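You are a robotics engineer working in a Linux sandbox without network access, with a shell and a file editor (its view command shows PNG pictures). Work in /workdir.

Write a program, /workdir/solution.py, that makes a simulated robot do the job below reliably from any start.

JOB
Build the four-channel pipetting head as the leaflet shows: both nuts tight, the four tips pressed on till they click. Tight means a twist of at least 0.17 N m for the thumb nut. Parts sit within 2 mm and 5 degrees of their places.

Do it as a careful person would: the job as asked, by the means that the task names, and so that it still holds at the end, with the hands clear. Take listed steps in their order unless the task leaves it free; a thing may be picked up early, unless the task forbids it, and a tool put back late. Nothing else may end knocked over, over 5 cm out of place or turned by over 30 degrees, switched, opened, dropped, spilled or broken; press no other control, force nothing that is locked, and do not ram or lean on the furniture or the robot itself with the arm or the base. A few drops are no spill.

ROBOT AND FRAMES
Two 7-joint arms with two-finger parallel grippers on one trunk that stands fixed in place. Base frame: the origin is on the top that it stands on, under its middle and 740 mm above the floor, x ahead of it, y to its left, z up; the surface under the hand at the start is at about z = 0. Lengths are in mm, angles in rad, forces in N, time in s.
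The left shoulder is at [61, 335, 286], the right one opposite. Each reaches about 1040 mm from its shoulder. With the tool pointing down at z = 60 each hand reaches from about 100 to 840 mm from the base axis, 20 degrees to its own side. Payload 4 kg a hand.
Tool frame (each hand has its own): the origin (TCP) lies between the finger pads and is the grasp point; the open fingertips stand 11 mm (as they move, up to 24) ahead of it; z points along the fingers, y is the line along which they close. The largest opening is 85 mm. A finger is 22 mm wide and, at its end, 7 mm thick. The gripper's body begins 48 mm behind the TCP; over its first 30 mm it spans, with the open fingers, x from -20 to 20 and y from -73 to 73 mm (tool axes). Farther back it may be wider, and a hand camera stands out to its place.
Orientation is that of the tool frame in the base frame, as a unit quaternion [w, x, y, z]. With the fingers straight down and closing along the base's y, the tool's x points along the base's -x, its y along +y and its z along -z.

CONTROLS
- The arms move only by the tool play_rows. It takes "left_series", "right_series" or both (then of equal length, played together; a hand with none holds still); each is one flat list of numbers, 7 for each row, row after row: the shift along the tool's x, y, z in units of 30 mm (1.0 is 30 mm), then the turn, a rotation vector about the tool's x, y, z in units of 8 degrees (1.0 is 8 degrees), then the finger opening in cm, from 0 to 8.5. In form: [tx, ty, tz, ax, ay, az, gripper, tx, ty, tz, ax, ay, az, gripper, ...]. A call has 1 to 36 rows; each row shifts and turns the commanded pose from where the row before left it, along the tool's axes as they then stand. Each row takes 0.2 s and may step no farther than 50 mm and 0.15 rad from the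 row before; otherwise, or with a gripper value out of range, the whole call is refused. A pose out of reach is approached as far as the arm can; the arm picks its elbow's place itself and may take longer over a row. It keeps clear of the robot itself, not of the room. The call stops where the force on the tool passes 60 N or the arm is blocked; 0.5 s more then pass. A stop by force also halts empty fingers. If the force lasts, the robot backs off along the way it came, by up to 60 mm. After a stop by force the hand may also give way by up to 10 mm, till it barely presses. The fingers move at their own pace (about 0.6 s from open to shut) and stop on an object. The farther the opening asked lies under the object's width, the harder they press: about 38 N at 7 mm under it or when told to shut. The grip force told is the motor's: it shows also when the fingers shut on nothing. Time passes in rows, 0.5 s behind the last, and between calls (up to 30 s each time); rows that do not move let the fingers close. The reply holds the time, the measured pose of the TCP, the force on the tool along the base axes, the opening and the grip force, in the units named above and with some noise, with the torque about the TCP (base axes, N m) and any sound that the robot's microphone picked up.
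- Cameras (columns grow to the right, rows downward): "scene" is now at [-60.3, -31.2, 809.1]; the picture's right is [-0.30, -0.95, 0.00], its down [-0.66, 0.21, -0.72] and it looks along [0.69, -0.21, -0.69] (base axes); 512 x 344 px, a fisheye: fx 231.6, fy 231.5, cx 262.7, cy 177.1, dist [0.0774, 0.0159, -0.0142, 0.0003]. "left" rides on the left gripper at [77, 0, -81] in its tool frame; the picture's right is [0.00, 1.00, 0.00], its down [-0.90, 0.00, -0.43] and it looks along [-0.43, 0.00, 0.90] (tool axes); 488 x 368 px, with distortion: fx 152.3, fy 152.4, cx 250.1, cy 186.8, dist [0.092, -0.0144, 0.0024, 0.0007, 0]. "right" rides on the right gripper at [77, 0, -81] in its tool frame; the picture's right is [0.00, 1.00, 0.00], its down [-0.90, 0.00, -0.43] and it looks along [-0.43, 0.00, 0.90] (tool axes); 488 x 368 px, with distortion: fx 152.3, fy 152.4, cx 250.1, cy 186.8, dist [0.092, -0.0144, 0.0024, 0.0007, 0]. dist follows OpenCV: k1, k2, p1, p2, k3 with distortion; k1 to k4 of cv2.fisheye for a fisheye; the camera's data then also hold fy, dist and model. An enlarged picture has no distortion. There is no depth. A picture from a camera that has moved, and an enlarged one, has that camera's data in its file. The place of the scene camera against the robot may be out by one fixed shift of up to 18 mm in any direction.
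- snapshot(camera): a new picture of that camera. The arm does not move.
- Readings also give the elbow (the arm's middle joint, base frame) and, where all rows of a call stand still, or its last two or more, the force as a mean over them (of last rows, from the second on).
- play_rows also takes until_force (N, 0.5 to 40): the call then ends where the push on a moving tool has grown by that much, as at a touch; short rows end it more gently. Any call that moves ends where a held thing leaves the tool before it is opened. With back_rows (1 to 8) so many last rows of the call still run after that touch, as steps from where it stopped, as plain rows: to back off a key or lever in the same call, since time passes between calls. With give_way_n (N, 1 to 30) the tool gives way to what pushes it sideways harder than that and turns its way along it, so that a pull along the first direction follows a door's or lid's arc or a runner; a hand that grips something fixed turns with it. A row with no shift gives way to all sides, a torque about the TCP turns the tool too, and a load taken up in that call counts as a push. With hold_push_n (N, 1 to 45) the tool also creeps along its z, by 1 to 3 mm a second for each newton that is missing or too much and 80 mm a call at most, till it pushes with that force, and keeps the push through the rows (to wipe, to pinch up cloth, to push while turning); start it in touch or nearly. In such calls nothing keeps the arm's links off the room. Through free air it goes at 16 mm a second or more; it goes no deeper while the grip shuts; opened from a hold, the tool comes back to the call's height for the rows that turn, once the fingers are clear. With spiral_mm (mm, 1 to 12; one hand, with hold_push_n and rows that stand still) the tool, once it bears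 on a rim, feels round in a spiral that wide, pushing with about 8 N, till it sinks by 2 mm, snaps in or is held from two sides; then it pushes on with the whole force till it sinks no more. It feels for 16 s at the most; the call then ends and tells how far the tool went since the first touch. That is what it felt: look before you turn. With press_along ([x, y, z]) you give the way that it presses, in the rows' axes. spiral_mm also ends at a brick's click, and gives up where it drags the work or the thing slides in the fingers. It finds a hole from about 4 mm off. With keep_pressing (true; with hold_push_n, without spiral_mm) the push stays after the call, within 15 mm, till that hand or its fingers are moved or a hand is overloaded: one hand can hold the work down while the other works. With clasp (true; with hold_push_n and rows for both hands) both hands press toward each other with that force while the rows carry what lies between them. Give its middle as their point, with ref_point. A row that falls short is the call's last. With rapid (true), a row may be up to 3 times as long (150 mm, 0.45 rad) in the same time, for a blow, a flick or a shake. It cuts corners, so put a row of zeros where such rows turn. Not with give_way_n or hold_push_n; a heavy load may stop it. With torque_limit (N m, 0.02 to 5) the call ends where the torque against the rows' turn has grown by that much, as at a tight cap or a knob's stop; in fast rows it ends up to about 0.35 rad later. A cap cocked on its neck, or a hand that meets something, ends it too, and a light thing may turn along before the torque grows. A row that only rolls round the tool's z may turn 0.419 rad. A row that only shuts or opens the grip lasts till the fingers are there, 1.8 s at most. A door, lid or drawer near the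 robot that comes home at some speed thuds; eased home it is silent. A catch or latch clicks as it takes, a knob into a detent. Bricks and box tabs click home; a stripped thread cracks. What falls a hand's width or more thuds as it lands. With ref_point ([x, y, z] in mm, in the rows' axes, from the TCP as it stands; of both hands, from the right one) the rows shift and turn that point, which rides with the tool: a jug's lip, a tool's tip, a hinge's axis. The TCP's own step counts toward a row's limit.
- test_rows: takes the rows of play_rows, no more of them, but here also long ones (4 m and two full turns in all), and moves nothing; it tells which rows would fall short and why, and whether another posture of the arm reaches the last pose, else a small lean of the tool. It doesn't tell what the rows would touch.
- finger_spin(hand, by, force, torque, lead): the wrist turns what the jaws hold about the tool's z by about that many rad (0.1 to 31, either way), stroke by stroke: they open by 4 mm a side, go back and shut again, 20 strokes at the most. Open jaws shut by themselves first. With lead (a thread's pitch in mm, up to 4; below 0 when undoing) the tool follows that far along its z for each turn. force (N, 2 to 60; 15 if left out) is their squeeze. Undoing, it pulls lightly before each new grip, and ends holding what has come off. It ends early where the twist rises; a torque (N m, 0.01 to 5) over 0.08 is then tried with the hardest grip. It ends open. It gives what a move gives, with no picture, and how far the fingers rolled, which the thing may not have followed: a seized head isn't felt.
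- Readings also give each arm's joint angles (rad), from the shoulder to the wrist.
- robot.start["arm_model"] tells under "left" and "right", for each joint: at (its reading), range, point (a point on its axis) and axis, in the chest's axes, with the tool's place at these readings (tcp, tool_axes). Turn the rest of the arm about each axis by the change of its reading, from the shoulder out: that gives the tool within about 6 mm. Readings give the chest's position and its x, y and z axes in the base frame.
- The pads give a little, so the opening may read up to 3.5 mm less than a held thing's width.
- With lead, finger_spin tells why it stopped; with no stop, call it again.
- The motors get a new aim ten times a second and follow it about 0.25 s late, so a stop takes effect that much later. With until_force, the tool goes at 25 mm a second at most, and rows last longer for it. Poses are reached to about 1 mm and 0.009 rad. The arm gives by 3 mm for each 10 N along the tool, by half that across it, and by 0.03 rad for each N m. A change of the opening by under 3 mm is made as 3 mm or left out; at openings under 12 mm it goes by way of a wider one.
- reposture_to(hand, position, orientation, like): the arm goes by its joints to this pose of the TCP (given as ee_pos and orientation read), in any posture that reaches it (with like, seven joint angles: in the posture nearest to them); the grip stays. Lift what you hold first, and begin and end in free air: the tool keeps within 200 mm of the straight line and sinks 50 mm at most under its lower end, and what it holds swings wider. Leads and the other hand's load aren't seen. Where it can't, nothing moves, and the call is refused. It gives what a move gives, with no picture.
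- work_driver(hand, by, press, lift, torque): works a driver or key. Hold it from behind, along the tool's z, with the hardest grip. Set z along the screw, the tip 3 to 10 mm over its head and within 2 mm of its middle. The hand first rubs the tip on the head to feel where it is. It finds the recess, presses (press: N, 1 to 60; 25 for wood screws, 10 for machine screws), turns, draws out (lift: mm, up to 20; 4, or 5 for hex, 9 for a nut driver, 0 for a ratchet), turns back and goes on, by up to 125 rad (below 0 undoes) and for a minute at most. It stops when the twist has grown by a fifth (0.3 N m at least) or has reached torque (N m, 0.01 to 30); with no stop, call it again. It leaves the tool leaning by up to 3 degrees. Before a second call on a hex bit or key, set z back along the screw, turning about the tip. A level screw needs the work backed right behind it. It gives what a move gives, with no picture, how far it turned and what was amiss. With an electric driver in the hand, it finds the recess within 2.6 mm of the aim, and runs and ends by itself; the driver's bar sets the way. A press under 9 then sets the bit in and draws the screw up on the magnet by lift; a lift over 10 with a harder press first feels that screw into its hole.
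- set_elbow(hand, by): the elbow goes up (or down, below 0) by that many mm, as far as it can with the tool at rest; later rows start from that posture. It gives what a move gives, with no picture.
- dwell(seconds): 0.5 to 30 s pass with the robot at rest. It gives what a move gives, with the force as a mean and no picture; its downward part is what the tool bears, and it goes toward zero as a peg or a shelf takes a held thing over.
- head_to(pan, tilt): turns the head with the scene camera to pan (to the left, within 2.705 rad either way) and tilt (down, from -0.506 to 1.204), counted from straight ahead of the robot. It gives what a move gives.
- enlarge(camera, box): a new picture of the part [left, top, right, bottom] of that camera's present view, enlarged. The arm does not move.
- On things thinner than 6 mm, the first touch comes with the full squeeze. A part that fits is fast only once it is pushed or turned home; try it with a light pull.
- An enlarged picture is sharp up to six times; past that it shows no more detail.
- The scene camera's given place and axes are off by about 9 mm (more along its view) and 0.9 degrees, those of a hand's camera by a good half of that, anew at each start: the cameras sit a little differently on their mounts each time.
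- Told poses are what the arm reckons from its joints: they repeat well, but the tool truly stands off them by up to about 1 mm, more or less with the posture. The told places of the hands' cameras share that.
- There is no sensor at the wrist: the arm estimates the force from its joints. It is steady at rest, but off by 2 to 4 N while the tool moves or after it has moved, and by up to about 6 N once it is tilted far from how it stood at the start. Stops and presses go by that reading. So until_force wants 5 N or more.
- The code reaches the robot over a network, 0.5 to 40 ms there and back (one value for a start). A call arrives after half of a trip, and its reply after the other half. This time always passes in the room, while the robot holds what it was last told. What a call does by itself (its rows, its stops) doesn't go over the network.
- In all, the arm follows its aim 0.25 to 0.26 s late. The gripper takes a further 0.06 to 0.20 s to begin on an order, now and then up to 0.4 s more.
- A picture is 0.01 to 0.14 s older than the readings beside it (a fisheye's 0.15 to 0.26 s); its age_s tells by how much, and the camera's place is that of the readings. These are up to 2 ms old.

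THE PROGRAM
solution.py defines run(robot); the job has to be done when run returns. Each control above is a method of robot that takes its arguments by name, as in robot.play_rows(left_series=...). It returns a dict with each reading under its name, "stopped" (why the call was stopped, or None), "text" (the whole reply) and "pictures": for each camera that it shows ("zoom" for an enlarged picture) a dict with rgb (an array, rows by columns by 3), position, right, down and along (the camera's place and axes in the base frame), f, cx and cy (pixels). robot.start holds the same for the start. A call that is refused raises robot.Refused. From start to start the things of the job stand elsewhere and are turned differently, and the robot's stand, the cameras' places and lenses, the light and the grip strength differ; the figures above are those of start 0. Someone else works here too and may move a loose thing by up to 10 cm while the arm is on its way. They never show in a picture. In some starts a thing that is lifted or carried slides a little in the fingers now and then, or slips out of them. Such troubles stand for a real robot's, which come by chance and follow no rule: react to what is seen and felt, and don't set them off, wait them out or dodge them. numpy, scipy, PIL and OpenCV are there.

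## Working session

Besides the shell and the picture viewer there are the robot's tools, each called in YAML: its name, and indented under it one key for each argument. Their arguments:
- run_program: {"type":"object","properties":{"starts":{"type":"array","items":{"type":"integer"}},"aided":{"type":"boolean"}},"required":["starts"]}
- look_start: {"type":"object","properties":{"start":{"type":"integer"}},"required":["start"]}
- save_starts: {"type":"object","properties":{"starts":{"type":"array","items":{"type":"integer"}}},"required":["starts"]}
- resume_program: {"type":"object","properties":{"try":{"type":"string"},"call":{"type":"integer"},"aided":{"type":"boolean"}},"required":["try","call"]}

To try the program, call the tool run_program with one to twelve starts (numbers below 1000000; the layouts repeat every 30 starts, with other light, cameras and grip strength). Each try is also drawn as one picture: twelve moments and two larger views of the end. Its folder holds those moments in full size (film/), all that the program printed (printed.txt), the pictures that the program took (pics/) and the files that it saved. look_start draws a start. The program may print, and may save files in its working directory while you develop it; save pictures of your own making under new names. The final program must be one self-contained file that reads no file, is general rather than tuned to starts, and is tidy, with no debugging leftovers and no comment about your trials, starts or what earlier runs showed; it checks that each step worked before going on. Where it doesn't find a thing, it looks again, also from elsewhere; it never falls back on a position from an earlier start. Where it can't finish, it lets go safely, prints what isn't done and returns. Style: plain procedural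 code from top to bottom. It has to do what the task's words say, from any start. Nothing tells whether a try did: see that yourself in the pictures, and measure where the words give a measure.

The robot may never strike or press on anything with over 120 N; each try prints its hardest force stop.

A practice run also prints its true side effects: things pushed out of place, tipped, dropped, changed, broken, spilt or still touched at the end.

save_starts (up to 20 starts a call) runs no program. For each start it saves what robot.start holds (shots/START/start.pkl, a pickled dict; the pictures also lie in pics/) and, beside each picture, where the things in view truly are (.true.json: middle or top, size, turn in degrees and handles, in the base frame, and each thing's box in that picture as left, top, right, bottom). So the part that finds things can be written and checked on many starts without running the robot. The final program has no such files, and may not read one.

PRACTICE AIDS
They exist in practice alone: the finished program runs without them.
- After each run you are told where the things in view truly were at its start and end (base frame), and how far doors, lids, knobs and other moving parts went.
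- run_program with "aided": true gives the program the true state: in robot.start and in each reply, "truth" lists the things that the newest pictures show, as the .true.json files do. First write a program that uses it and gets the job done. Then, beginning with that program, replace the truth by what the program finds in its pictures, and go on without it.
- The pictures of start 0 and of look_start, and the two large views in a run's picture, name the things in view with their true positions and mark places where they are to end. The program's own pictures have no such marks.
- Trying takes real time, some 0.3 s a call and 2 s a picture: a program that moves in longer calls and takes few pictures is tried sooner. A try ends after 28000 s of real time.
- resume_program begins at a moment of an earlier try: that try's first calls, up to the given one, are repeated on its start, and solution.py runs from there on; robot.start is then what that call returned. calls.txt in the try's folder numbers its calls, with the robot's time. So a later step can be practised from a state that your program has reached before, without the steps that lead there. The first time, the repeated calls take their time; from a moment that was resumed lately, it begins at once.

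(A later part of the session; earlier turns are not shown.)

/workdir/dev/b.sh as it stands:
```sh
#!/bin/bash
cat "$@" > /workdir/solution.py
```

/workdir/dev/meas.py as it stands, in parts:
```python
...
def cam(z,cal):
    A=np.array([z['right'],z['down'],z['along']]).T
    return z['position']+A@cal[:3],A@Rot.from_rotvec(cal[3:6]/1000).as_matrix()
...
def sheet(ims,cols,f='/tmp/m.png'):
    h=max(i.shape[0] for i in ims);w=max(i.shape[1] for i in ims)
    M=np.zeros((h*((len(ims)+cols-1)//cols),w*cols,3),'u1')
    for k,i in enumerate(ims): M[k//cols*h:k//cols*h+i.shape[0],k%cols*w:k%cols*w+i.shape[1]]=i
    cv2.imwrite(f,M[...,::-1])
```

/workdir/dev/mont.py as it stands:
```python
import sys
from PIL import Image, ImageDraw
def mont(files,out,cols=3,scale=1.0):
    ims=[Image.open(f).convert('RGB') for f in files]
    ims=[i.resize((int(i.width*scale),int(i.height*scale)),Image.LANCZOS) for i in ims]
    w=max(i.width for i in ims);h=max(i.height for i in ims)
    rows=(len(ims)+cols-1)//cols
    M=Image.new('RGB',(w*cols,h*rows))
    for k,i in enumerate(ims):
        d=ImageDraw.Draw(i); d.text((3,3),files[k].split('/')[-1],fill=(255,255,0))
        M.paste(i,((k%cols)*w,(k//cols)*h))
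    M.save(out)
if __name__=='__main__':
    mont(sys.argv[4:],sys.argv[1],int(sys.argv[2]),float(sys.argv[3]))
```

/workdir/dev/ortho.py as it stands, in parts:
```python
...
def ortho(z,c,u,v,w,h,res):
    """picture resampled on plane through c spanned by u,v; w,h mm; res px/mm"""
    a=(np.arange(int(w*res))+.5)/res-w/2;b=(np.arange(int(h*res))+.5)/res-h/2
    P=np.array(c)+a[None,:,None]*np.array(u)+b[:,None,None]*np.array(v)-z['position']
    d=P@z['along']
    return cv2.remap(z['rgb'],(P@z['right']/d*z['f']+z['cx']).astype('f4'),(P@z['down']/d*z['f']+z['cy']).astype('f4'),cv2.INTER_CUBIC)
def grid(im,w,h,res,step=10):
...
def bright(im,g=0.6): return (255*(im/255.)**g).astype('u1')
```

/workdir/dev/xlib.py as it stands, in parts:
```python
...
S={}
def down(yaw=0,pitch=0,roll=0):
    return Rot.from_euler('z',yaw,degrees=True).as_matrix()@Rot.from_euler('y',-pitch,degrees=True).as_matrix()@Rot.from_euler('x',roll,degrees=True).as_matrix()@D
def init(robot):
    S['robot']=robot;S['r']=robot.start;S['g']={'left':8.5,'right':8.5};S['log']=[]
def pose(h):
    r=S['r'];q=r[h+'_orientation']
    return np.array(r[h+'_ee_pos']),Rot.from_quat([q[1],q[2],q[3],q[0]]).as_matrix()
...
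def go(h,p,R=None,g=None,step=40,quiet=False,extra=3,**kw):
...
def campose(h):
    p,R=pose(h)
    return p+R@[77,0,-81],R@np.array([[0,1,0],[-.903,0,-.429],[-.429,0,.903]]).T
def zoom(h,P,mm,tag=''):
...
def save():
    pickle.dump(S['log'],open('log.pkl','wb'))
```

run_program:
  starts: [0]
  aided: true

```text
start 0: the program ran to its end; ended at 86 s after 90 calls; force stops 0; side effects: none; picture: runs/007_start0/film.png
truly, at the start (base frame, mm): piston middle [291.0, 253.0, 46.0], turned 83.0 degrees; seal ring middle [282.0, 45.0, 8.0], turned -56.0 degrees; cylinder middle [255.0, -422.0, 32.0], turned -51.0 degrees; piston middle [286.0, 211.0, 46.0], turned 83.0 degrees; seal ring middle [447.0, -59.0, 5.0], turned 108.0 degrees; cylinder middle [418.0, -157.0, 32.0], turned -79.0 degrees; piston middle [281.0, 169.0, 46.0], turned 83.0 degrees; cylinder middle [228.0, -55.0, 32.0], turned -164.0 degrees; piston middle [276.0, 128.0, 46.0], turned 83.0 degrees; seal ring middle [484.0, 47.0, 5.0], turned -108.0 degrees; cylinder middle [456.0, -173.0, 32.0], turned -114.0 degrees; guide plate middle [469.0, 223.0, 18.0], turned -128.0 degrees; clamp plate middle [516.0, 186.0, 18.0], turned -128.0 degrees; pipette tip middle [341.0, -235.0, 54.0], turned 95.0 degrees; pipette tip middle [345.0, -277.0, 54.0], turned 95.0 degrees; pipette tip middle [349.0, -319.0, 54.0], turned 95.0 degrees
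truly, at the end (base frame, mm): piston middle [291.0, 253.0, 46.0], turned 83.0 degrees; seal ring middle [282.0, 45.0, 8.0], turned -56.0 degrees; cylinder middle [255.0, -422.0, 32.0], turned -51.0 degrees; piston middle [286.0, 211.0, 46.0], turned 83.0 degrees; seal ring middle [447.0, -59.0, 5.0], turned 108.0 degrees; cylinder middle [418.0, -157.0, 32.0], turned -79.0 degrees; piston middle [281.0, 169.0, 46.0], turned 83.0 degrees; cylinder middle [228.0, -55.0, 32.0], turned -164.0 degrees; piston middle [276.0, 128.0, 46.0], turned 83.0 degrees; seal ring middle [484.0, 47.0, 5.0], turned -108.0 degrees; cylinder middle [456.0, -173.0, 32.0], turned -114.0 degrees; guide plate middle [469.0, 223.0, 18.0], turned -128.0 degrees; clamp plate middle [516.0, 186.0, 18.0], turned -128.0 degrees; pipette tip middle [341.0, -235.0, 54.0], turned 95.0 degrees; pipette tip middle [345.0, -277.0, 54.0], turned 95.0 degrees; pipette tip middle [349.0, -319.0, 54.0], turned 95.0 degrees
```

```bash
cd /workdir; sed -i 's/006_start0/007_start0/' /tmp/a.py; cp /tmp/a.py dev/calbase.py; python3 /tmp/a.py
```

```text
right [331.96 -44.31   0.    89.78  27.     8.    30.    92.    18.   115.    40.     6.  ] [ 2.7   0.36  0.13 -4.45  3.86  8.71  0.  ] 0.3511892075402238
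right [331.95 -44.29   0.    89.77  26.97   7.95  29.06  92.15  18.02 114.86  39.84   6.  ] [ 2.67 -0.2   0.82 -5.34  3.93  8.93  0.  ] 0.3151859465912638
right [331.95 -44.29   0.    89.8   26.98   7.96  28.74  92.09  18.02 114.97  39.88   5.41] [ 2.78 -0.37  1.12 -5.43  3.73  8.23  0.  ] 0.3518559688252541
right [331.93 -44.3    0.    89.8   26.97   7.96  28.72  92.05  18.02 114.94  39.89   5.24] [ 2.81 -0.23  0.3  -4.6   3.57  8.18  4.66] 0.3354207868787195
[-0.23 -0.01 -0.02] 0.21;[-0.02  0.17 -0.  ] 0.16;[ 0.02  0.14 -0.05] 0.16;[-0.05 -0.22 -0.  ] 0.22;[-0.   -0.06 -0.01] 0.15;[-0.   -0.13  0.03] 0.19;[-0.15 -0.11 -0.05] 0.31;[ 0.04 -0.   -0.05] 0.28;[ 0.14 -0.13 -0.02] 0.19;[ 0.12 -0.01 -0.06] 0.18;[ 0.3  -0.35 -0.01] 0.18;[ 0.    0.31 -0.03] 0.24;[-0.02 -0.04  0.05] 0.16;[0.15 0.05 0.02] 0.14;[-0.06  0.09  0.02] 0.17;[-0.11 -0.04  0.1 ] 0.12;[0.01 0.23 0.01] 0.16;[-0.07  0.01 -0.04] 0.22;[-0.53 -0.05 -0.19] 0.43;[-0.14 -0.08 -0.12] 0.33;[0. 0. 0.] nan;[ 0.03 -0.06 -0.02] 0.25;[0. 0. 0.] nan;[-0.4   0.49 -0.21] 0.47;[ 0.19  0.06 -0.1 ] 0.3;[0. 0. 0.] nan;[ 0.42  0.4  -0.1 ] 0.38;[0. 0. 0.] nan;
left [329.69 -43.17   0.    89.97  27.     8.    30.    92.    18.   115.    40.     6.  ] [  0.02   1.23 -10.2   -5.04  -0.73  -5.3    0.  ] 0.3309510533417399
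left [329.69 -43.18   0.    89.96  26.9    7.91  29.07  91.93  18.01 114.68  39.75   6.  ] [-0.01  0.52 -9.3  -6.18 -0.6  -5.19  0.  ] 0.2889814737021924
left [329.68 -43.16   0.    89.98  26.91   7.93  31.34  91.87  17.99 114.78  39.79   7.91] [  0.06   1.56 -11.2   -5.69  -0.76  -5.69   0.  ] 0.30388829700135467
left [329.69 -43.16   0.    89.98  26.92   7.93  31.34  91.9   17.99 114.82  39.79   7.97] [  0.1    1.46 -10.48  -6.22  -0.9   -5.72  -3.65] 0.3046632921378081
[-0.18  0.01 -0.02] 0.23;[0.06 0.11 0.03] 0.17;[ 0.12 -0.02 -0.09] 0.16;[-0.04 -0.19  0.02] 0.26;[0.   0.02 0.04] 0.2;[ 0.04 -0.13 -0.03] 0.14;[-0.26 -0.12 -0.04] 0.3;[ 0.   -0.03 -0.05] 0.15;[ 0.01  0.03 -0.05] 0.21;[0.04 0.17 0.05] 0.27;[ 0.01 -0.03 -0.02] 0.19;[ 0.01 -0.11 -0.  ] 0.23;[ 0.06 -0.12 -0.05] 0.23;[0.07 0.04 0.01] 0.2;[-0.05  0.04 -0.02] 0.14;[-0.05 -0.03  0.05] 0.13;[-0.11  0.15  0.02] 0.18;[ 0.26 -0.3   0.04] 0.26;[-0.4  -0.03 -0.06] 0.7;[ 0.15 -0.01 -0.07] 0.27;[0. 0. 0.] nan;[0.31 0.04 0.02] 0.26;[0. 0. 0.] nan;[-0.57  0.03 -0.03] 0.42;[-0.13  0.01  0.03] 0.23;[0. 0. 0.] nan;[0.05 0.09 0.06] 0.26;[0. 0. 0.] nan;
```

```bash
cd /workdir
cat > dev/t4.py <<'E'
def run(robot):
    init(robot)
    def shot(h,P,mm,tag):
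        z=zoom(h,P,mm,tag);z['other']=pose('left' if h=='right' else 'right');z['open']=S['r']['left_opening'],S['r']['right_opening']
    def turn(h,p,y0,y1,g=None):
        p0,_=pose(h);n=int(abs(y1-y0)//100+1)
        for i in range(1,n+1): go(h,p0+(np.array(p)-p0)*i/n,down(y0+(y1-y0)*i/n),g,quiet=True)
    # left camera looks along -y, horizontally
    go('left',[380,300,330],D)
    Rl=down(-90,64.5)
    go('right',[400,-150,250],D)
    r=robot.reposture_to(hand='left',position=[400,130,330],orientation=list(np.roll(Rot.from_matrix(down(90,-90)).as_quat(),1)));S['r']=r;print(r['text'])
    Rl=down(90,-115.5)
    go('left',[400,130,330],down(90,-115.5))
    print(campose('left'))
    for yaw in (0,-90):
        turn('right',[400,-150,250],0,yaw)
        for g in (8.5,3.0,1.6,0):
            go('right',[400,-150,250],None,g,extra=6)
            shot('left',[400,-150,300],300,f'grip {yaw} {g}')
            if g==1.6: shot('left',[400,-150,400],600,f'grip {yaw} {g}');shot('left',[400,-150,260],120,f'grip {yaw} {g}')
    robot.head_to(pan=0,tilt=1.2)
    robot.snapshot(camera='scene')
    robot.enlarge(camera='scene',box=[200,170,320,290])
    go('right',[330,-200,200],None,8.5)
    turn('right',[300,-40,150],-90,-180)
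    go('right',[300,-40,150],down(-180,20))
    shot('right',[0,0,60],400,'trunk');shot('right',[0,0,200],800,'trunk')
    go('right',[300,-180,150],down(-210,20))
    shot('right',[0,0,60],400,'trunk');shot('right',[60,-335,60],400,'trunk')
    save()
E
dev/b.sh dev/xlib.py dev/t4.py
```

```text
(no output)
```

run_program:
  starts: [0]
  aided: true

```text
start 0: the program ran to its end; ended at 47 s after 37 calls; force stops 0; side effects: none; picture: runs/008_start0/film.png
truly, at the start (base frame, mm): piston middle [291.0, 253.0, 46.0], turned 83.0 degrees; seal ring middle [282.0, 45.0, 8.0], turned -56.0 degrees; cylinder middle [255.0, -422.0, 32.0], turned -51.0 degrees; piston middle [286.0, 211.0, 46.0], turned 83.0 degrees; seal ring middle [447.0, -59.0, 5.0], turned 108.0 degrees; cylinder middle [418.0, -157.0, 32.0], turned -79.0 degrees; piston middle [281.0, 169.0, 46.0], turned 83.0 degrees; cylinder middle [228.0, -55.0, 32.0], turned -164.0 degrees; piston middle [276.0, 128.0, 46.0], turned 83.0 degrees; seal ring middle [484.0, 47.0, 5.0], turned -108.0 degrees; cylinder middle [456.0, -173.0, 32.0], turned -114.0 degrees; guide plate middle [469.0, 223.0, 18.0], turned -128.0 degrees; clamp plate middle [516.0, 186.0, 18.0], turned -128.0 degrees; pipette tip middle [341.0, -235.0, 54.0], turned 95.0 degrees; pipette tip middle [345.0, -277.0, 54.0], turned 95.0 degrees; pipette tip middle [349.0, -319.0, 54.0], turned 95.0 degrees
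truly, at the end (base frame, mm): piston middle [291.0, 253.0, 46.0], turned 83.0 degrees; seal ring middle [282.0, 45.0, 8.0], turned -56.0 degrees; cylinder middle [255.0, -422.0, 32.0], turned -51.0 degrees; piston middle [286.0, 211.0, 46.0], turned 83.0 degrees; seal ring middle [447.0, -59.0, 5.0], turned 108.0 degrees; cylinder middle [418.0, -157.0, 32.0], turned -79.0 degrees; piston middle [281.0, 169.0, 46.0], turned 83.0 degrees; seal ring middle [161.0, 266.0, 5.0], turned 165.0 degrees; cylinder middle [228.0, -55.0, 32.0], turned -164.0 degrees; piston middle [276.0, 128.0, 46.0], turned 83.0 degrees; seal ring middle [484.0, 47.0, 5.0], turned -108.0 degrees; cylinder middle [456.0, -173.0, 32.0], turned -114.0 degrees; guide plate middle [469.0, 223.0, 18.0], turned -128.0 degrees; clamp plate middle [516.0, 186.0, 18.0], turned -128.0 degrees; pipette tip middle [341.0, -235.0, 54.0], turned 95.0 degrees; pipette tip middle [345.0, -277.0, 54.0], turned 95.0 degrees
.5] 85.2 [-0.26, 0.414, -1.03, 1.751, 0.38, 1.19, 2.267]
clock: 10.6
left_ee_pos: [399.8, 130.2, 329.5]
left_orientation: [0.5, 0.5, -0.5, 0.5]
left_ft_force: [-0.5, 0.2, -0.7]
left_torque: [0.13, 0.07, 0.15]
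left_opening: 85.2
left_finger_force: 0.1
left_joint angles: [2.021, -1.094, 1.913, 2.187, -0.824, 0.815, 2.346]
left_elbow: [234.0, 658.0, 484.0]
right_ee_pos: [400.6, -151.0, 250.1]
right_orientation: [0.001, -0.001, 1.0, 0.001]
right_ft_force: [1.7, 2.1, 0.4]
right_torque: [-0.35, 0.14, -0.12]
right_opening: 85.2
right_finger_force: 0.1
right_joint angles: [-0.26, 0.414, -1.03, 1.751, 0.38, 1.19, 2.267]
right_elbow: [216.9, -380.0, 672.9]
chest position: [-0.0, 0.0, 285.7]
chest axes: [[1.0, 0.0, 0.0], [0.0, 1.0, 0.0], [0.0, 0.0, 1.0]]
head pan, tilt: [-0.304, 0.766]
left [400 130 330] [ 0.1 -0.2  0.2] [ 1. -0. -1.] 12.5 None [0.6, -2.3, -2.3] 85.2 [2.096, -1.58, 1.965, 2.185, -0.855, 0.848, 2.641]
(array([400.06, 236.04, 364.88]), array([[-1., -0.,  0.],
       [-0., -0., -1.],
       [ 0., -1.,  0.]]))
right [ 400 -150  250] [-0.3  0.3  0. ] [0. 0. 0.] 15.8 None [1.7, 1.7, 0.9] 85.2 [-0.257, 0.414, -1.028, 1.751, 0.38, 1.19, 2.264]
right [ 400 -150  250] [ 0.   0.1 -0.4] [8. 2. 8.] 18.4 None [1.0, 1.8, 0.2] 30.0 [-0.246, 0.417, -1.021, 1.747, 0.386, 1.197, 2.251]
right [ 400 -150  250] [0.3 0.1 0.5] [0. 0. 0.] 20.5 None [1.0, 2.1, 0.0] 15.9 [-0.246, 0.417, -1.023, 1.744, 0.384, 1.201, 2.253]
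right [ 400 -150  250] [ 0.3  0.3 -0.6] [0. 0. 0.] 22.8 None [1.1, 1.8, -0.1] 0.0 [-0.244, 0.417, -1.021, 1.747, 0.386, 1.197, 2.251]
right [ 400 -150  250] [0.2 0.1 0.5] [6. 3. 1.] 29.0 None [1.2, 0.7, -0.9] 85.2 [-0.007, 0.305, -0.632, 1.754, 0.192, 1.145, 0.89]
right [ 400 -150  250] [ 0.1  0.4 -0.6] [0. 0. 0.] 31.4 None [1.0, 1.3, -0.9] 30.8 [-0.007, 0.305, -0.632, 1.756, 0.192, 1.143, 0.89]
right [ 400 -150  250] [ 0.  -0.7  0.2] [0. 0. 0.] 33.8 None [0.9, 1.7, -1.0] 15.6 [-0.009, 0.304, -0.632, 1.756, 0.19, 1.145, 0.894]
right [ 400 -150  250] [0.  0.1 0.4] [0. 0. 0.] 36.0 None [0.8, 1.1, -1.2] 0.0 [-0.007, 0.305, -0.632, 1.754, 0.192, 1.145, 0.89]
right [ 330 -200  200] [-0.9  0.2 -0.2] [ 4. -4. -1.] 39.1 None [1.2, 2.9, -0.7] 85.2 [-0.117, 0.173, -0.637, 2.093, 0.126, 0.916, 0.984]
right [300 -40 150] [ 0.5 -0.4  0.8] [ 6.  5. -3.] 44.6 None [0.5, 1.0, -0.4] 85.2 [0.431, 0.567, -0.386, 1.749, -0.047, 1.101, -0.759]
right [ 300 -180  150] [-1.1  0.6 -0.2] [-1.  2.  4.] 46.8 None [0.0, 1.5, 1.2] 85.2 [0.068, 0.365, -0.278, 2.089, -0.202, 0.941, -0.726]
```

```bash
cd /workdir; d=$(ls -d runs/* | tail -1); ls $d/pics/*.png | tail -n +4 | xargs python3 dev/mont.py /tmp/m.png 5 0.75
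```

```text
(no output)
```

View /tmp/m.png

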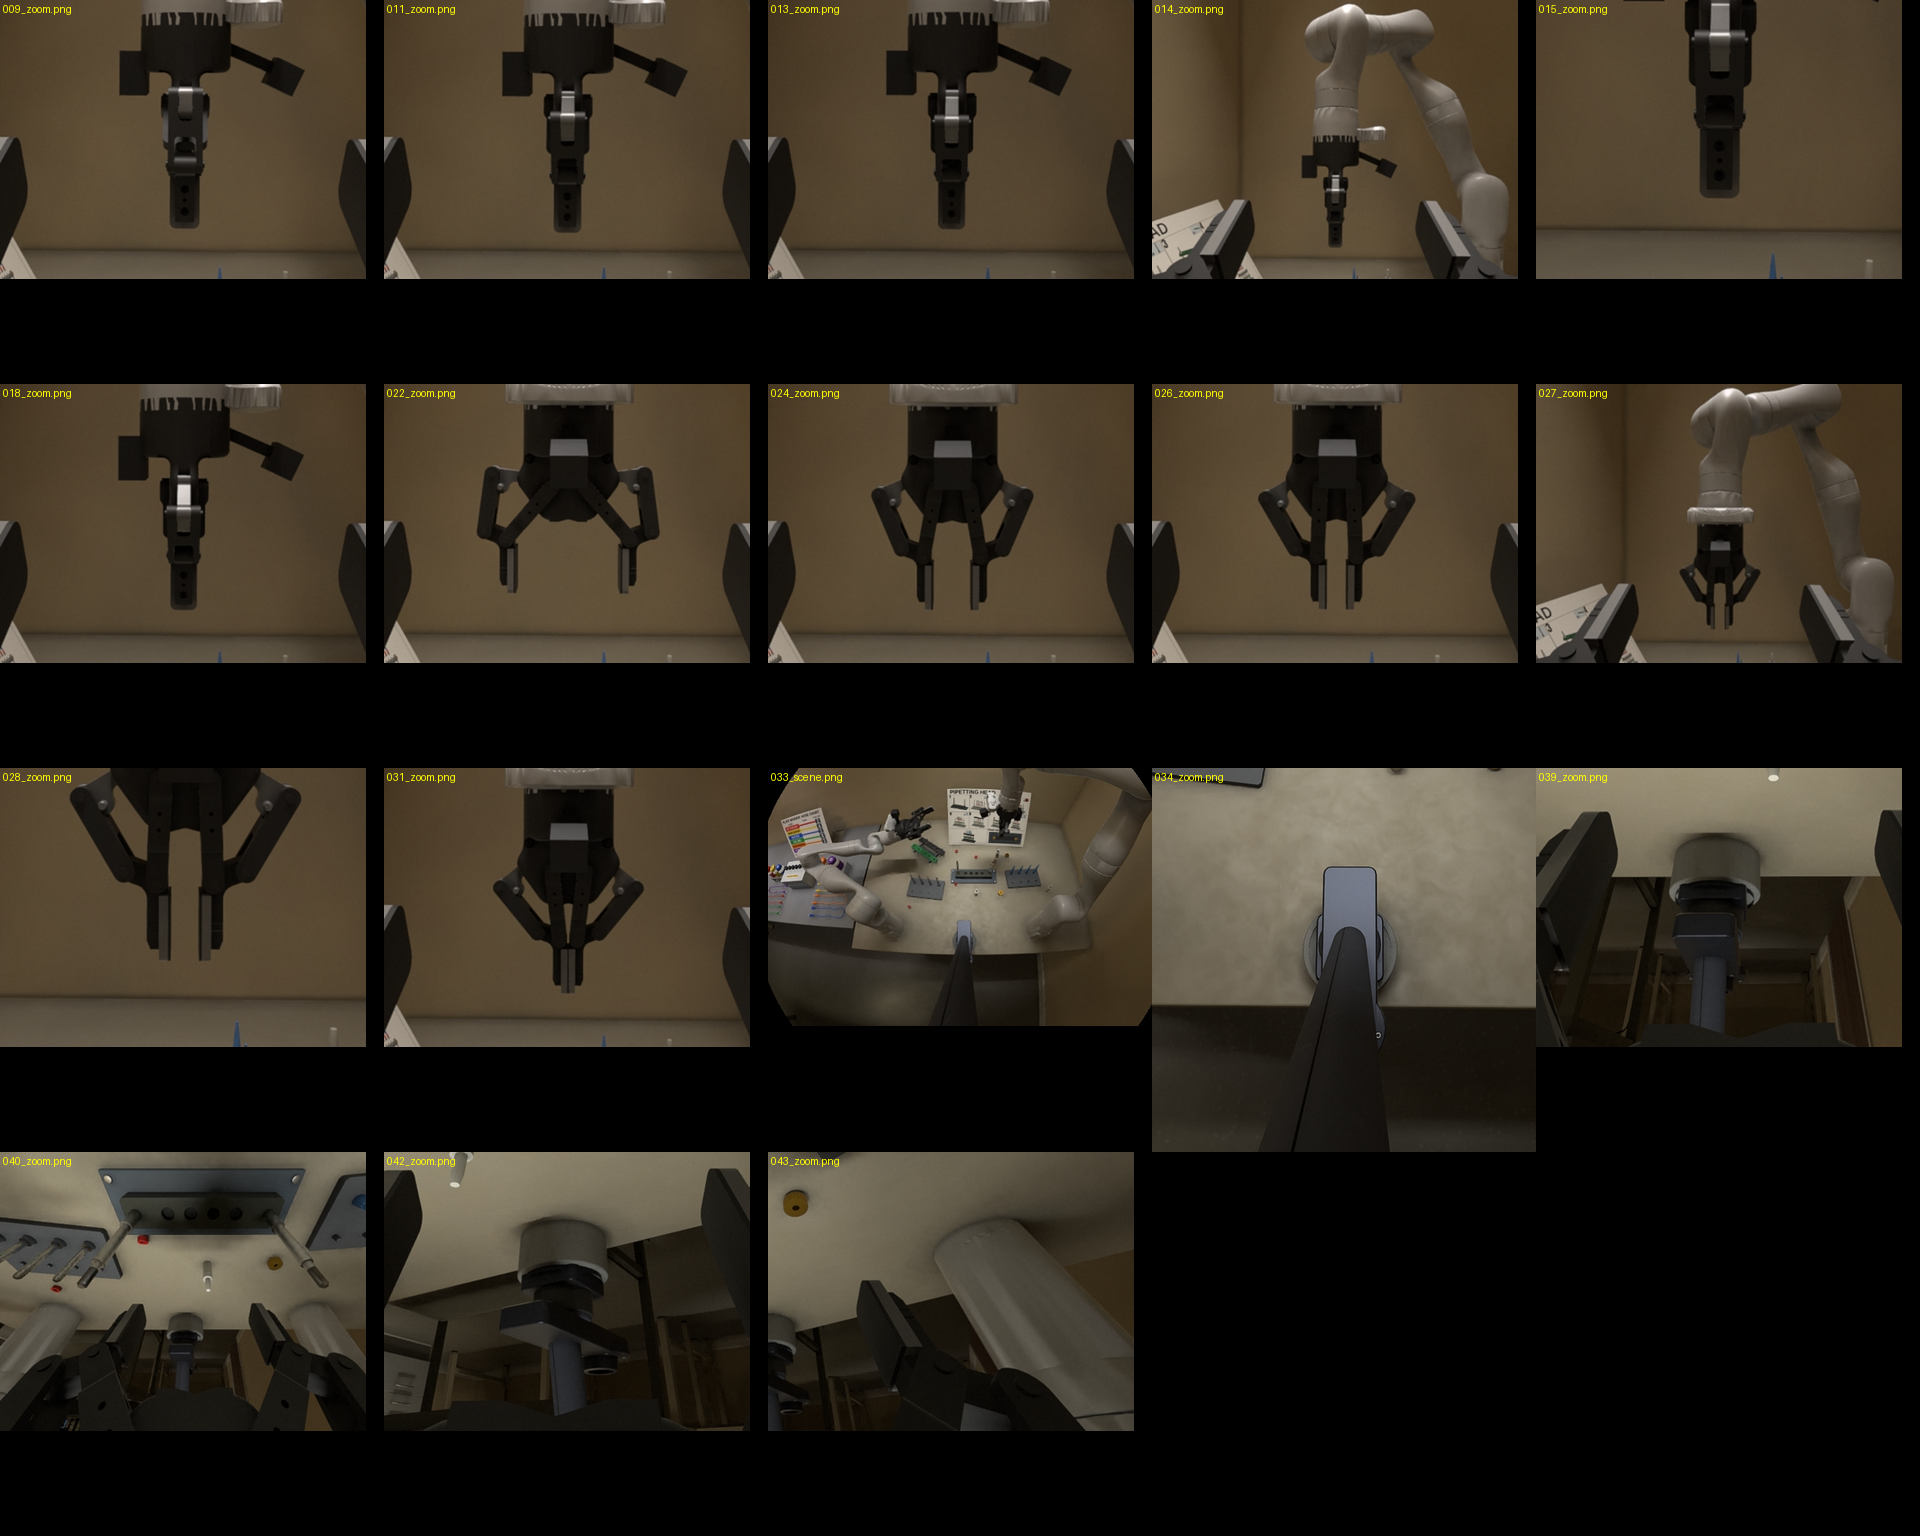

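```bash
cd /workdir; cat > /tmp/a.py <<'E'
import sys;sys.path.insert(0,'dev')
from meas import *;from ortho import *
L=pickle.load(open('runs/008_start0/log.pkl','rb'))
def fix(z):
    c,A=cam(z,np.load(f"dev/cal_{z['hand']}.npy")[12:]);y=dict(z);y.update(position=c,right=A[:,0],down=A[:,1],along=A[:,2]);return y
ims=[]
for i in (2,3,6,7,8,11):
    z=L[i];p,R=z['other'];print(z['tag'],z['open'])
    u=R[:,0] if i<6 else R[:,1]
    w,h,res=(240,220,2.7) if i!=3 else (400,400,1.5)
    im=grid(bright(ortho(fix(z),p-R[:,2]*(80 if i!=3 else 160),u,R[:,2],w,h,res),.45),w,h,res)
    ims.append(im)
sheet(ims,3)
E
python3 /tmp/a.py
```

```text
grip 0 1.6 (85.2, 15.9)
grip 0 1.6 (85.2, 15.9)
grip -90 8.5 (85.2, 85.2)
grip -90 3.0 (85.2, 30.8)
grip -90 1.6 (85.2, 15.6)
grip -90 0 (85.2, 0.0)
```

View /tmp/m.png

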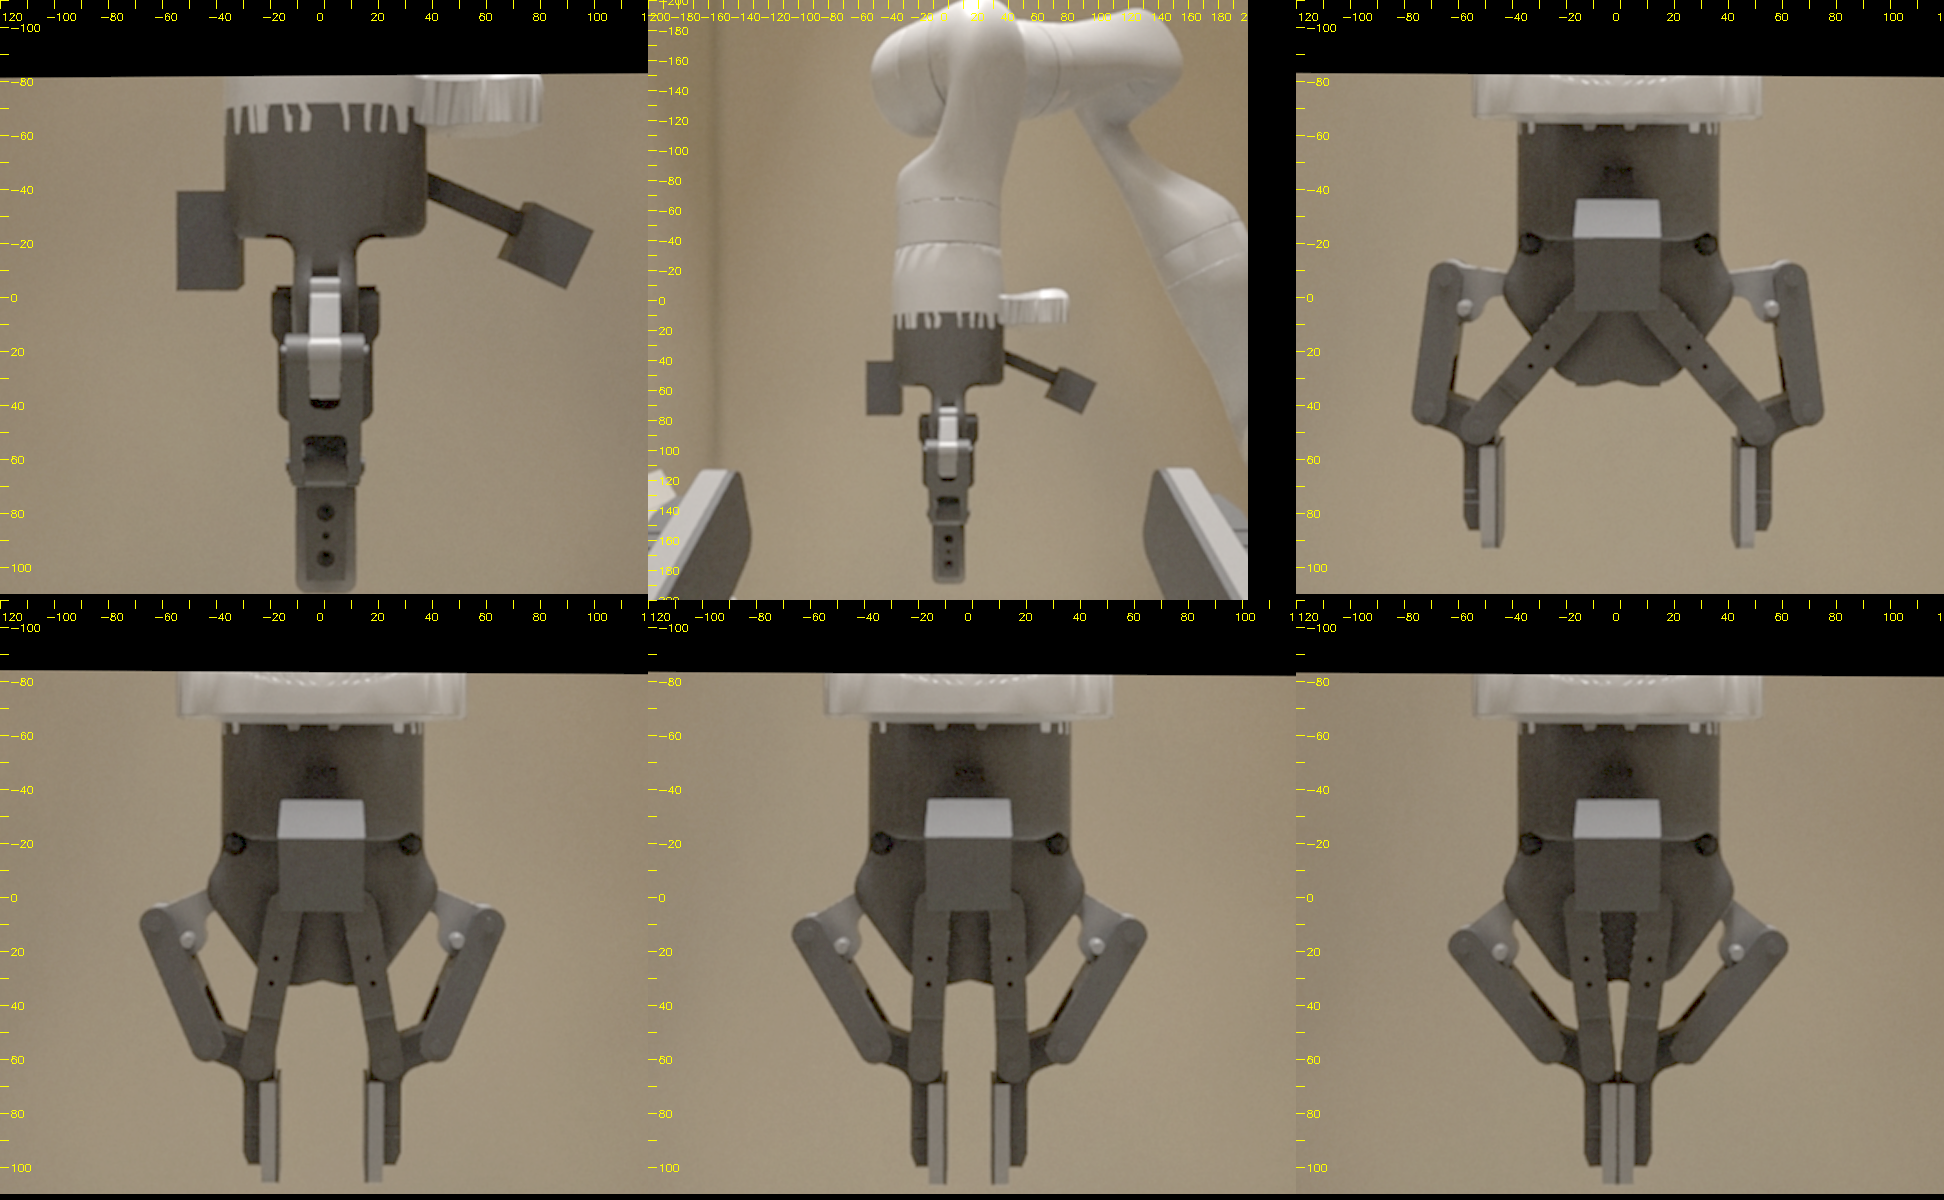

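```bash
cd /workdir
cat > dev/t5.py <<'E'
def run(robot):
    init(robot)
    yaw={'left':0,'right':0}
    def shot(h,P,mm,tag):
        z=zoom(h,P,mm,tag);z['other']=pose('left' if h=='right' else 'right');z['open']=S['r']['left_opening'],S['r']['right_opening']
    def turn(h,p,y1,g=None):
        y0=yaw[h];yaw[h]=y1
        p0,_=pose(h);n=int(abs(y1-y0)//100+1)
        for i in range(1,n+1): go(h,p0+(np.array(p)-p0)*i/n,down(y0+(y1-y0)*i/n),g,quiet=True,extra=0)
    def show(h,o,sg,name,xy,y,z,g0,w,mid):
        turn(h,[*xy,220],y,g0)
        go(h,[*xy,z+60],down(y),quiet=True);go(h,[*xy,z],down(y),step=15,quiet=True)
        r=go(h,[*xy,z],down(y),w,extra=5,quiet=True);print(name,r[h+'_opening'],r[h+'_finger_force'],r[h+'_ft_force'])
        go(h,[*xy,z+30],down(y),step=10,quiet=True);go(h,[*xy,220],down(y),quiet=True)
        turn(h,[400,-sg*150,330],-sg*90)
        go(h,[400,sg*50,365+mid],down(-sg*90),quiet=True)
        p,R=pose(h);shot(o,p+R[:,2]*mid,70,name+' side')
        if 'plate' not in name:
            shot(o,p+R[:,2]*(mid+25),70,name+' side')
        if name!='piston':
            R=Rot.from_euler('x',sg*55,degrees=True).as_matrix()@down(-sg*90) if 'plate' not in name else Rot.from_euler('x',sg*70,degrees=True).as_matrix()@down(0)
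            if 'plate' in name:
                go(h,[400,-sg*50,390],down(-sg*90),quiet=True);turn(h,[400,-sg*50,390],0)
            go(h,np.array([400,sg*60,375])-R[:,2]*(mid if name in('ring','nut') or 'plate' in name else mid+30),R,quiet=True)
            p,R=pose(h);shot(o,[400,sg*60,375],70,name+' under')
            if 'plate' in name: shot(o,[400,sg*60,375],200,name+' under');shot(o,[455,sg*60,375],70,name+' under')
            go(h,[400,-sg*50,390],down(yaw[h]),quiet=True)
        r=S['r'];print(name,r[h+'_opening'],r[h+'_finger_force'])
        go(h,[400,-sg*150,330],down(yaw[h]),quiet=True)
        turn(h,[*xy,220],y)
        go(h,[*xy,z+30],down(y),quiet=True);go(h,[*xy,z+.5],down(y),step=8,quiet=True);go(h,[*xy,z+.5],down(y),g0,extra=4,quiet=True);go(h,[*xy,220],down(y),quiet=True)
    def watch(o,sg):
        go(o,[380,sg*300,330],down(yaw[o]),8.5,quiet=True)
        S['r']=robot.reposture_to(hand=o,position=[400,sg*150,330],orientation=list(np.roll(Rot.from_matrix(down(sg*90,-90)).as_quat(),1)))
        go(o,[400,sg*150,330],down(sg*90,-115.5),quiet=True)
    go('right',[400,-250,250],D,quiet=True)
    if MODE==0:
        watch('left',1)
        show('right','left',1,'ring',(447,-59),-30,25,3,.9,20)
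        show('right','left',1,'cyl',(228,-55),-90,45,3,.9,14)
        show('right','left',1,'tip',(341,-235),-85,60,2.6,.4,6)
        show('right','left',1,'nut',NUT,-90,26,4,1.7,19)
    else:
        watch('right',-1)
        show('left','right',-1,'piston',(276,128),83,85,2.4,0,39)
        show('left','right',-1,'guide plate',(469,223),52,36,4.4,2.3,18)
        show('left','right',-1,'clamp plate',(516,186),52,36,4.4,2.3,18)
    save()
E
cat > /tmp/a.py <<'E'
import sys;sys.path.insert(0,'dev')
from meas import *
import json
from PIL import Image
z=json.load(open('runs/003_start0/pics/028_zoom.json'));z={k:np.array(v) for k,v in z.items()}
c,A=cam(z,np.load('dev/cal_right.npy')[12:]);d=A@[(542-488-z['cx'])/z['f'],(140-z['cy'])/z['f'],1];print(c+d*(13-c[2])/d[2])
d=A@[(750-488-z['cx'])/z['f'],(97-z['cy'])/z['f'],1];print(c+d*(62-c[2])/d[2])
E
python3 /tmp/a.py
```

```text
[ 236.84 -173.37   13.  ]
[229.98 -54.15  62.  ]
```

```bash
cd /workdir; (echo "MODE=0;NUT=(237,-173.4)"; cat dev/xlib.py dev/t5.py) > solution.py
```

```text
(no output)
```

run_program:
  starts: [0]
  aided: true

```text
start 0: the program ran to its end; ended at 146 s after 80 calls; force stops 0; side effects: none; picture: runs/009_start0/film.png
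truly, at the start (base frame, mm): piston middle [291.0, 253.0, 46.0], turned 83.0 degrees; seal ring middle [282.0, 45.0, 8.0], turned -56.0 degrees; cylinder middle [255.0, -422.0, 32.0], turned -51.0 degrees; piston middle [286.0, 211.0, 46.0], turned 83.0 degrees; seal ring middle [447.0, -59.0, 5.0], turned 108.0 degrees; cylinder middle [418.0, -157.0, 32.0], turned -79.0 degrees; piston middle [281.0, 169.0, 46.0], turned 83.0 degrees; cylinder middle [228.0, -55.0, 32.0], turned -164.0 degrees; piston middle [276.0, 128.0, 46.0], turned 83.0 degrees; seal ring middle [484.0, 47.0, 5.0], turned -108.0 degrees; cylinder middle [456.0, -173.0, 32.0], turned -114.0 degrees; guide plate middle [469.0, 223.0, 18.0], turned -128.0 degrees; clamp plate middle [516.0, 186.0, 18.0], turned -128.0 degrees; pipette tip middle [341.0, -235.0, 54.0], turned 95.0 degrees; pipette tip middle [345.0, -277.0, 54.0], turned 95.0 degrees; pipette tip middle [349.0, -319.0, 54.0], turned 95.0 degrees
truly, at the end (base frame, mm): piston middle [291.0, 253.0, 46.0], turned 83.0 degrees; seal ring middle [282.0, 45.0, 8.0], turned -56.0 degrees; cylinder middle [255.0, -422.0, 32.0], turned -51.0 degrees; piston middle [286.0, 211.0, 46.0], turned 83.0 degrees; seal ring middle [447.0, -60.0, 5.0], turned 110.0 degrees; cylinder middle [418.0, -157.0, 32.0], turned -79.0 degrees; piston middle [281.0, 169.0, 46.0], turned 83.0 degrees; cylinder middle [228.0, -55.0, 32.0], turned -164.0 degrees; piston middle [276.0, 128.0, 46.0], turned 83.0 degrees; seal ring middle [484.0, 47.0, 5.0], turned -108.0 degrees; cylinder middle [456.0, -173.0, 32.0], turned -114.0 degrees; guide plate middle [469.0, 223.0, 18.0], turned -128.0 degrees; clamp plate middle [516.0, 186.0, 18.0], turned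 -128.0 degrees; pipette tip middle [340.0, -235.0, 54.0], turned 95.0 degrees; pipette tip middle [345.0, -277.0, 54.0], turned 95.0 degrees; pipette tip middle [349.0, -319.0, 54.0], turned 95.0 degrees
ring 15.6 26.3 [0.9, 1.4, -1.3]
ring 15.6 26.4
cyl 15.6 26.4 [1.5, 2.0, 3.0]
cyl 15.6 26.3
tip 11.2 29.6 [-1.3, 1.6, 2.8]
tip 11.2 30.2
nut 23.6 29.4 [0.0, 1.1, -0.2]
nut 23.6 29.7
```

```bash
cd /workdir; (echo "MODE=1"; cat dev/xlib.py dev/t5.py) > solution.py
```

```text
(no output)
```

run_program:
  starts: [0]
  aided: true

```text
start 0: the program ran to its end; ended at 111 s after 64 calls; force stops 0; side effects: none; picture: runs/010_start0/film.png
truly, at the start (base frame, mm): piston middle [291.0, 253.0, 46.0], turned 83.0 degrees; seal ring middle [282.0, 45.0, 8.0], turned -56.0 degrees; cylinder middle [255.0, -422.0, 32.0], turned -51.0 degrees; piston middle [286.0, 211.0, 46.0], turned 83.0 degrees; seal ring middle [447.0, -59.0, 5.0], turned 108.0 degrees; cylinder middle [418.0, -157.0, 32.0], turned -79.0 degrees; piston middle [281.0, 169.0, 46.0], turned 83.0 degrees; cylinder middle [228.0, -55.0, 32.0], turned -164.0 degrees; piston middle [276.0, 128.0, 46.0], turned 83.0 degrees; seal ring middle [484.0, 47.0, 5.0], turned -108.0 degrees; cylinder middle [456.0, -173.0, 32.0], turned -114.0 degrees; guide plate middle [469.0, 223.0, 18.0], turned -128.0 degrees; clamp plate middle [516.0, 186.0, 18.0], turned -128.0 degrees; pipette tip middle [341.0, -235.0, 54.0], turned 95.0 degrees; pipette tip middle [345.0, -277.0, 54.0], turned 95.0 degrees; pipette tip middle [349.0, -319.0, 54.0], turned 95.0 degrees
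truly, at the end (base frame, mm): piston middle [291.0, 253.0, 46.0], turned 83.0 degrees; seal ring middle [282.0, 45.0, 8.0], turned -56.0 degrees; cylinder middle [255.0, -422.0, 32.0], turned -51.0 degrees; piston middle [286.0, 211.0, 46.0], turned 83.0 degrees; seal ring middle [447.0, -59.0, 5.0], turned 108.0 degrees; cylinder middle [418.0, -157.0, 32.0], turned -79.0 degrees; piston middle [281.0, 169.0, 46.0], turned 83.0 degrees; seal ring middle [161.0, 266.0, 5.0], turned 165.0 degrees; cylinder middle [228.0, -55.0, 32.0], turned -164.0 degrees; piston middle [276.0, 127.0, 46.0], turned 83.0 degrees; seal ring middle [484.0, 47.0, 5.0], turned -108.0 degrees; cylinder middle [456.0, -173.0, 32.0], turned -114.0 degrees; guide plate middle [469.0, 223.0, 18.0], turned -128.0 degrees; clamp plate middle [516.0, 186.0, 18.0], turned -128.0 degrees; pipette tip middle [341.0, -235.0, 54.0], turned 95.0 degrees; pipette tip middle [345.0, -277.0, 54.0], turned 95.0 degrees
piston 8.0 37.9 [1.1, 0.8, 0.1]
piston 8.0 38.0
guide plate 30.0 37.5 [0.2, 0.9, -0.2]
guide plate 30.0 37.5
clamp plate 30.0 37.9 [0.7, 1.3, -0.6]
clamp plate 30.0 37.4
```

```bash
cd /workdir; ls runs/009_start0/pics/*zoom.png runs/010_start0/pics/*zoom.png | xargs python3 dev/mont.py /tmp/m.png 6 0.65
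```

```text
(no output)
```

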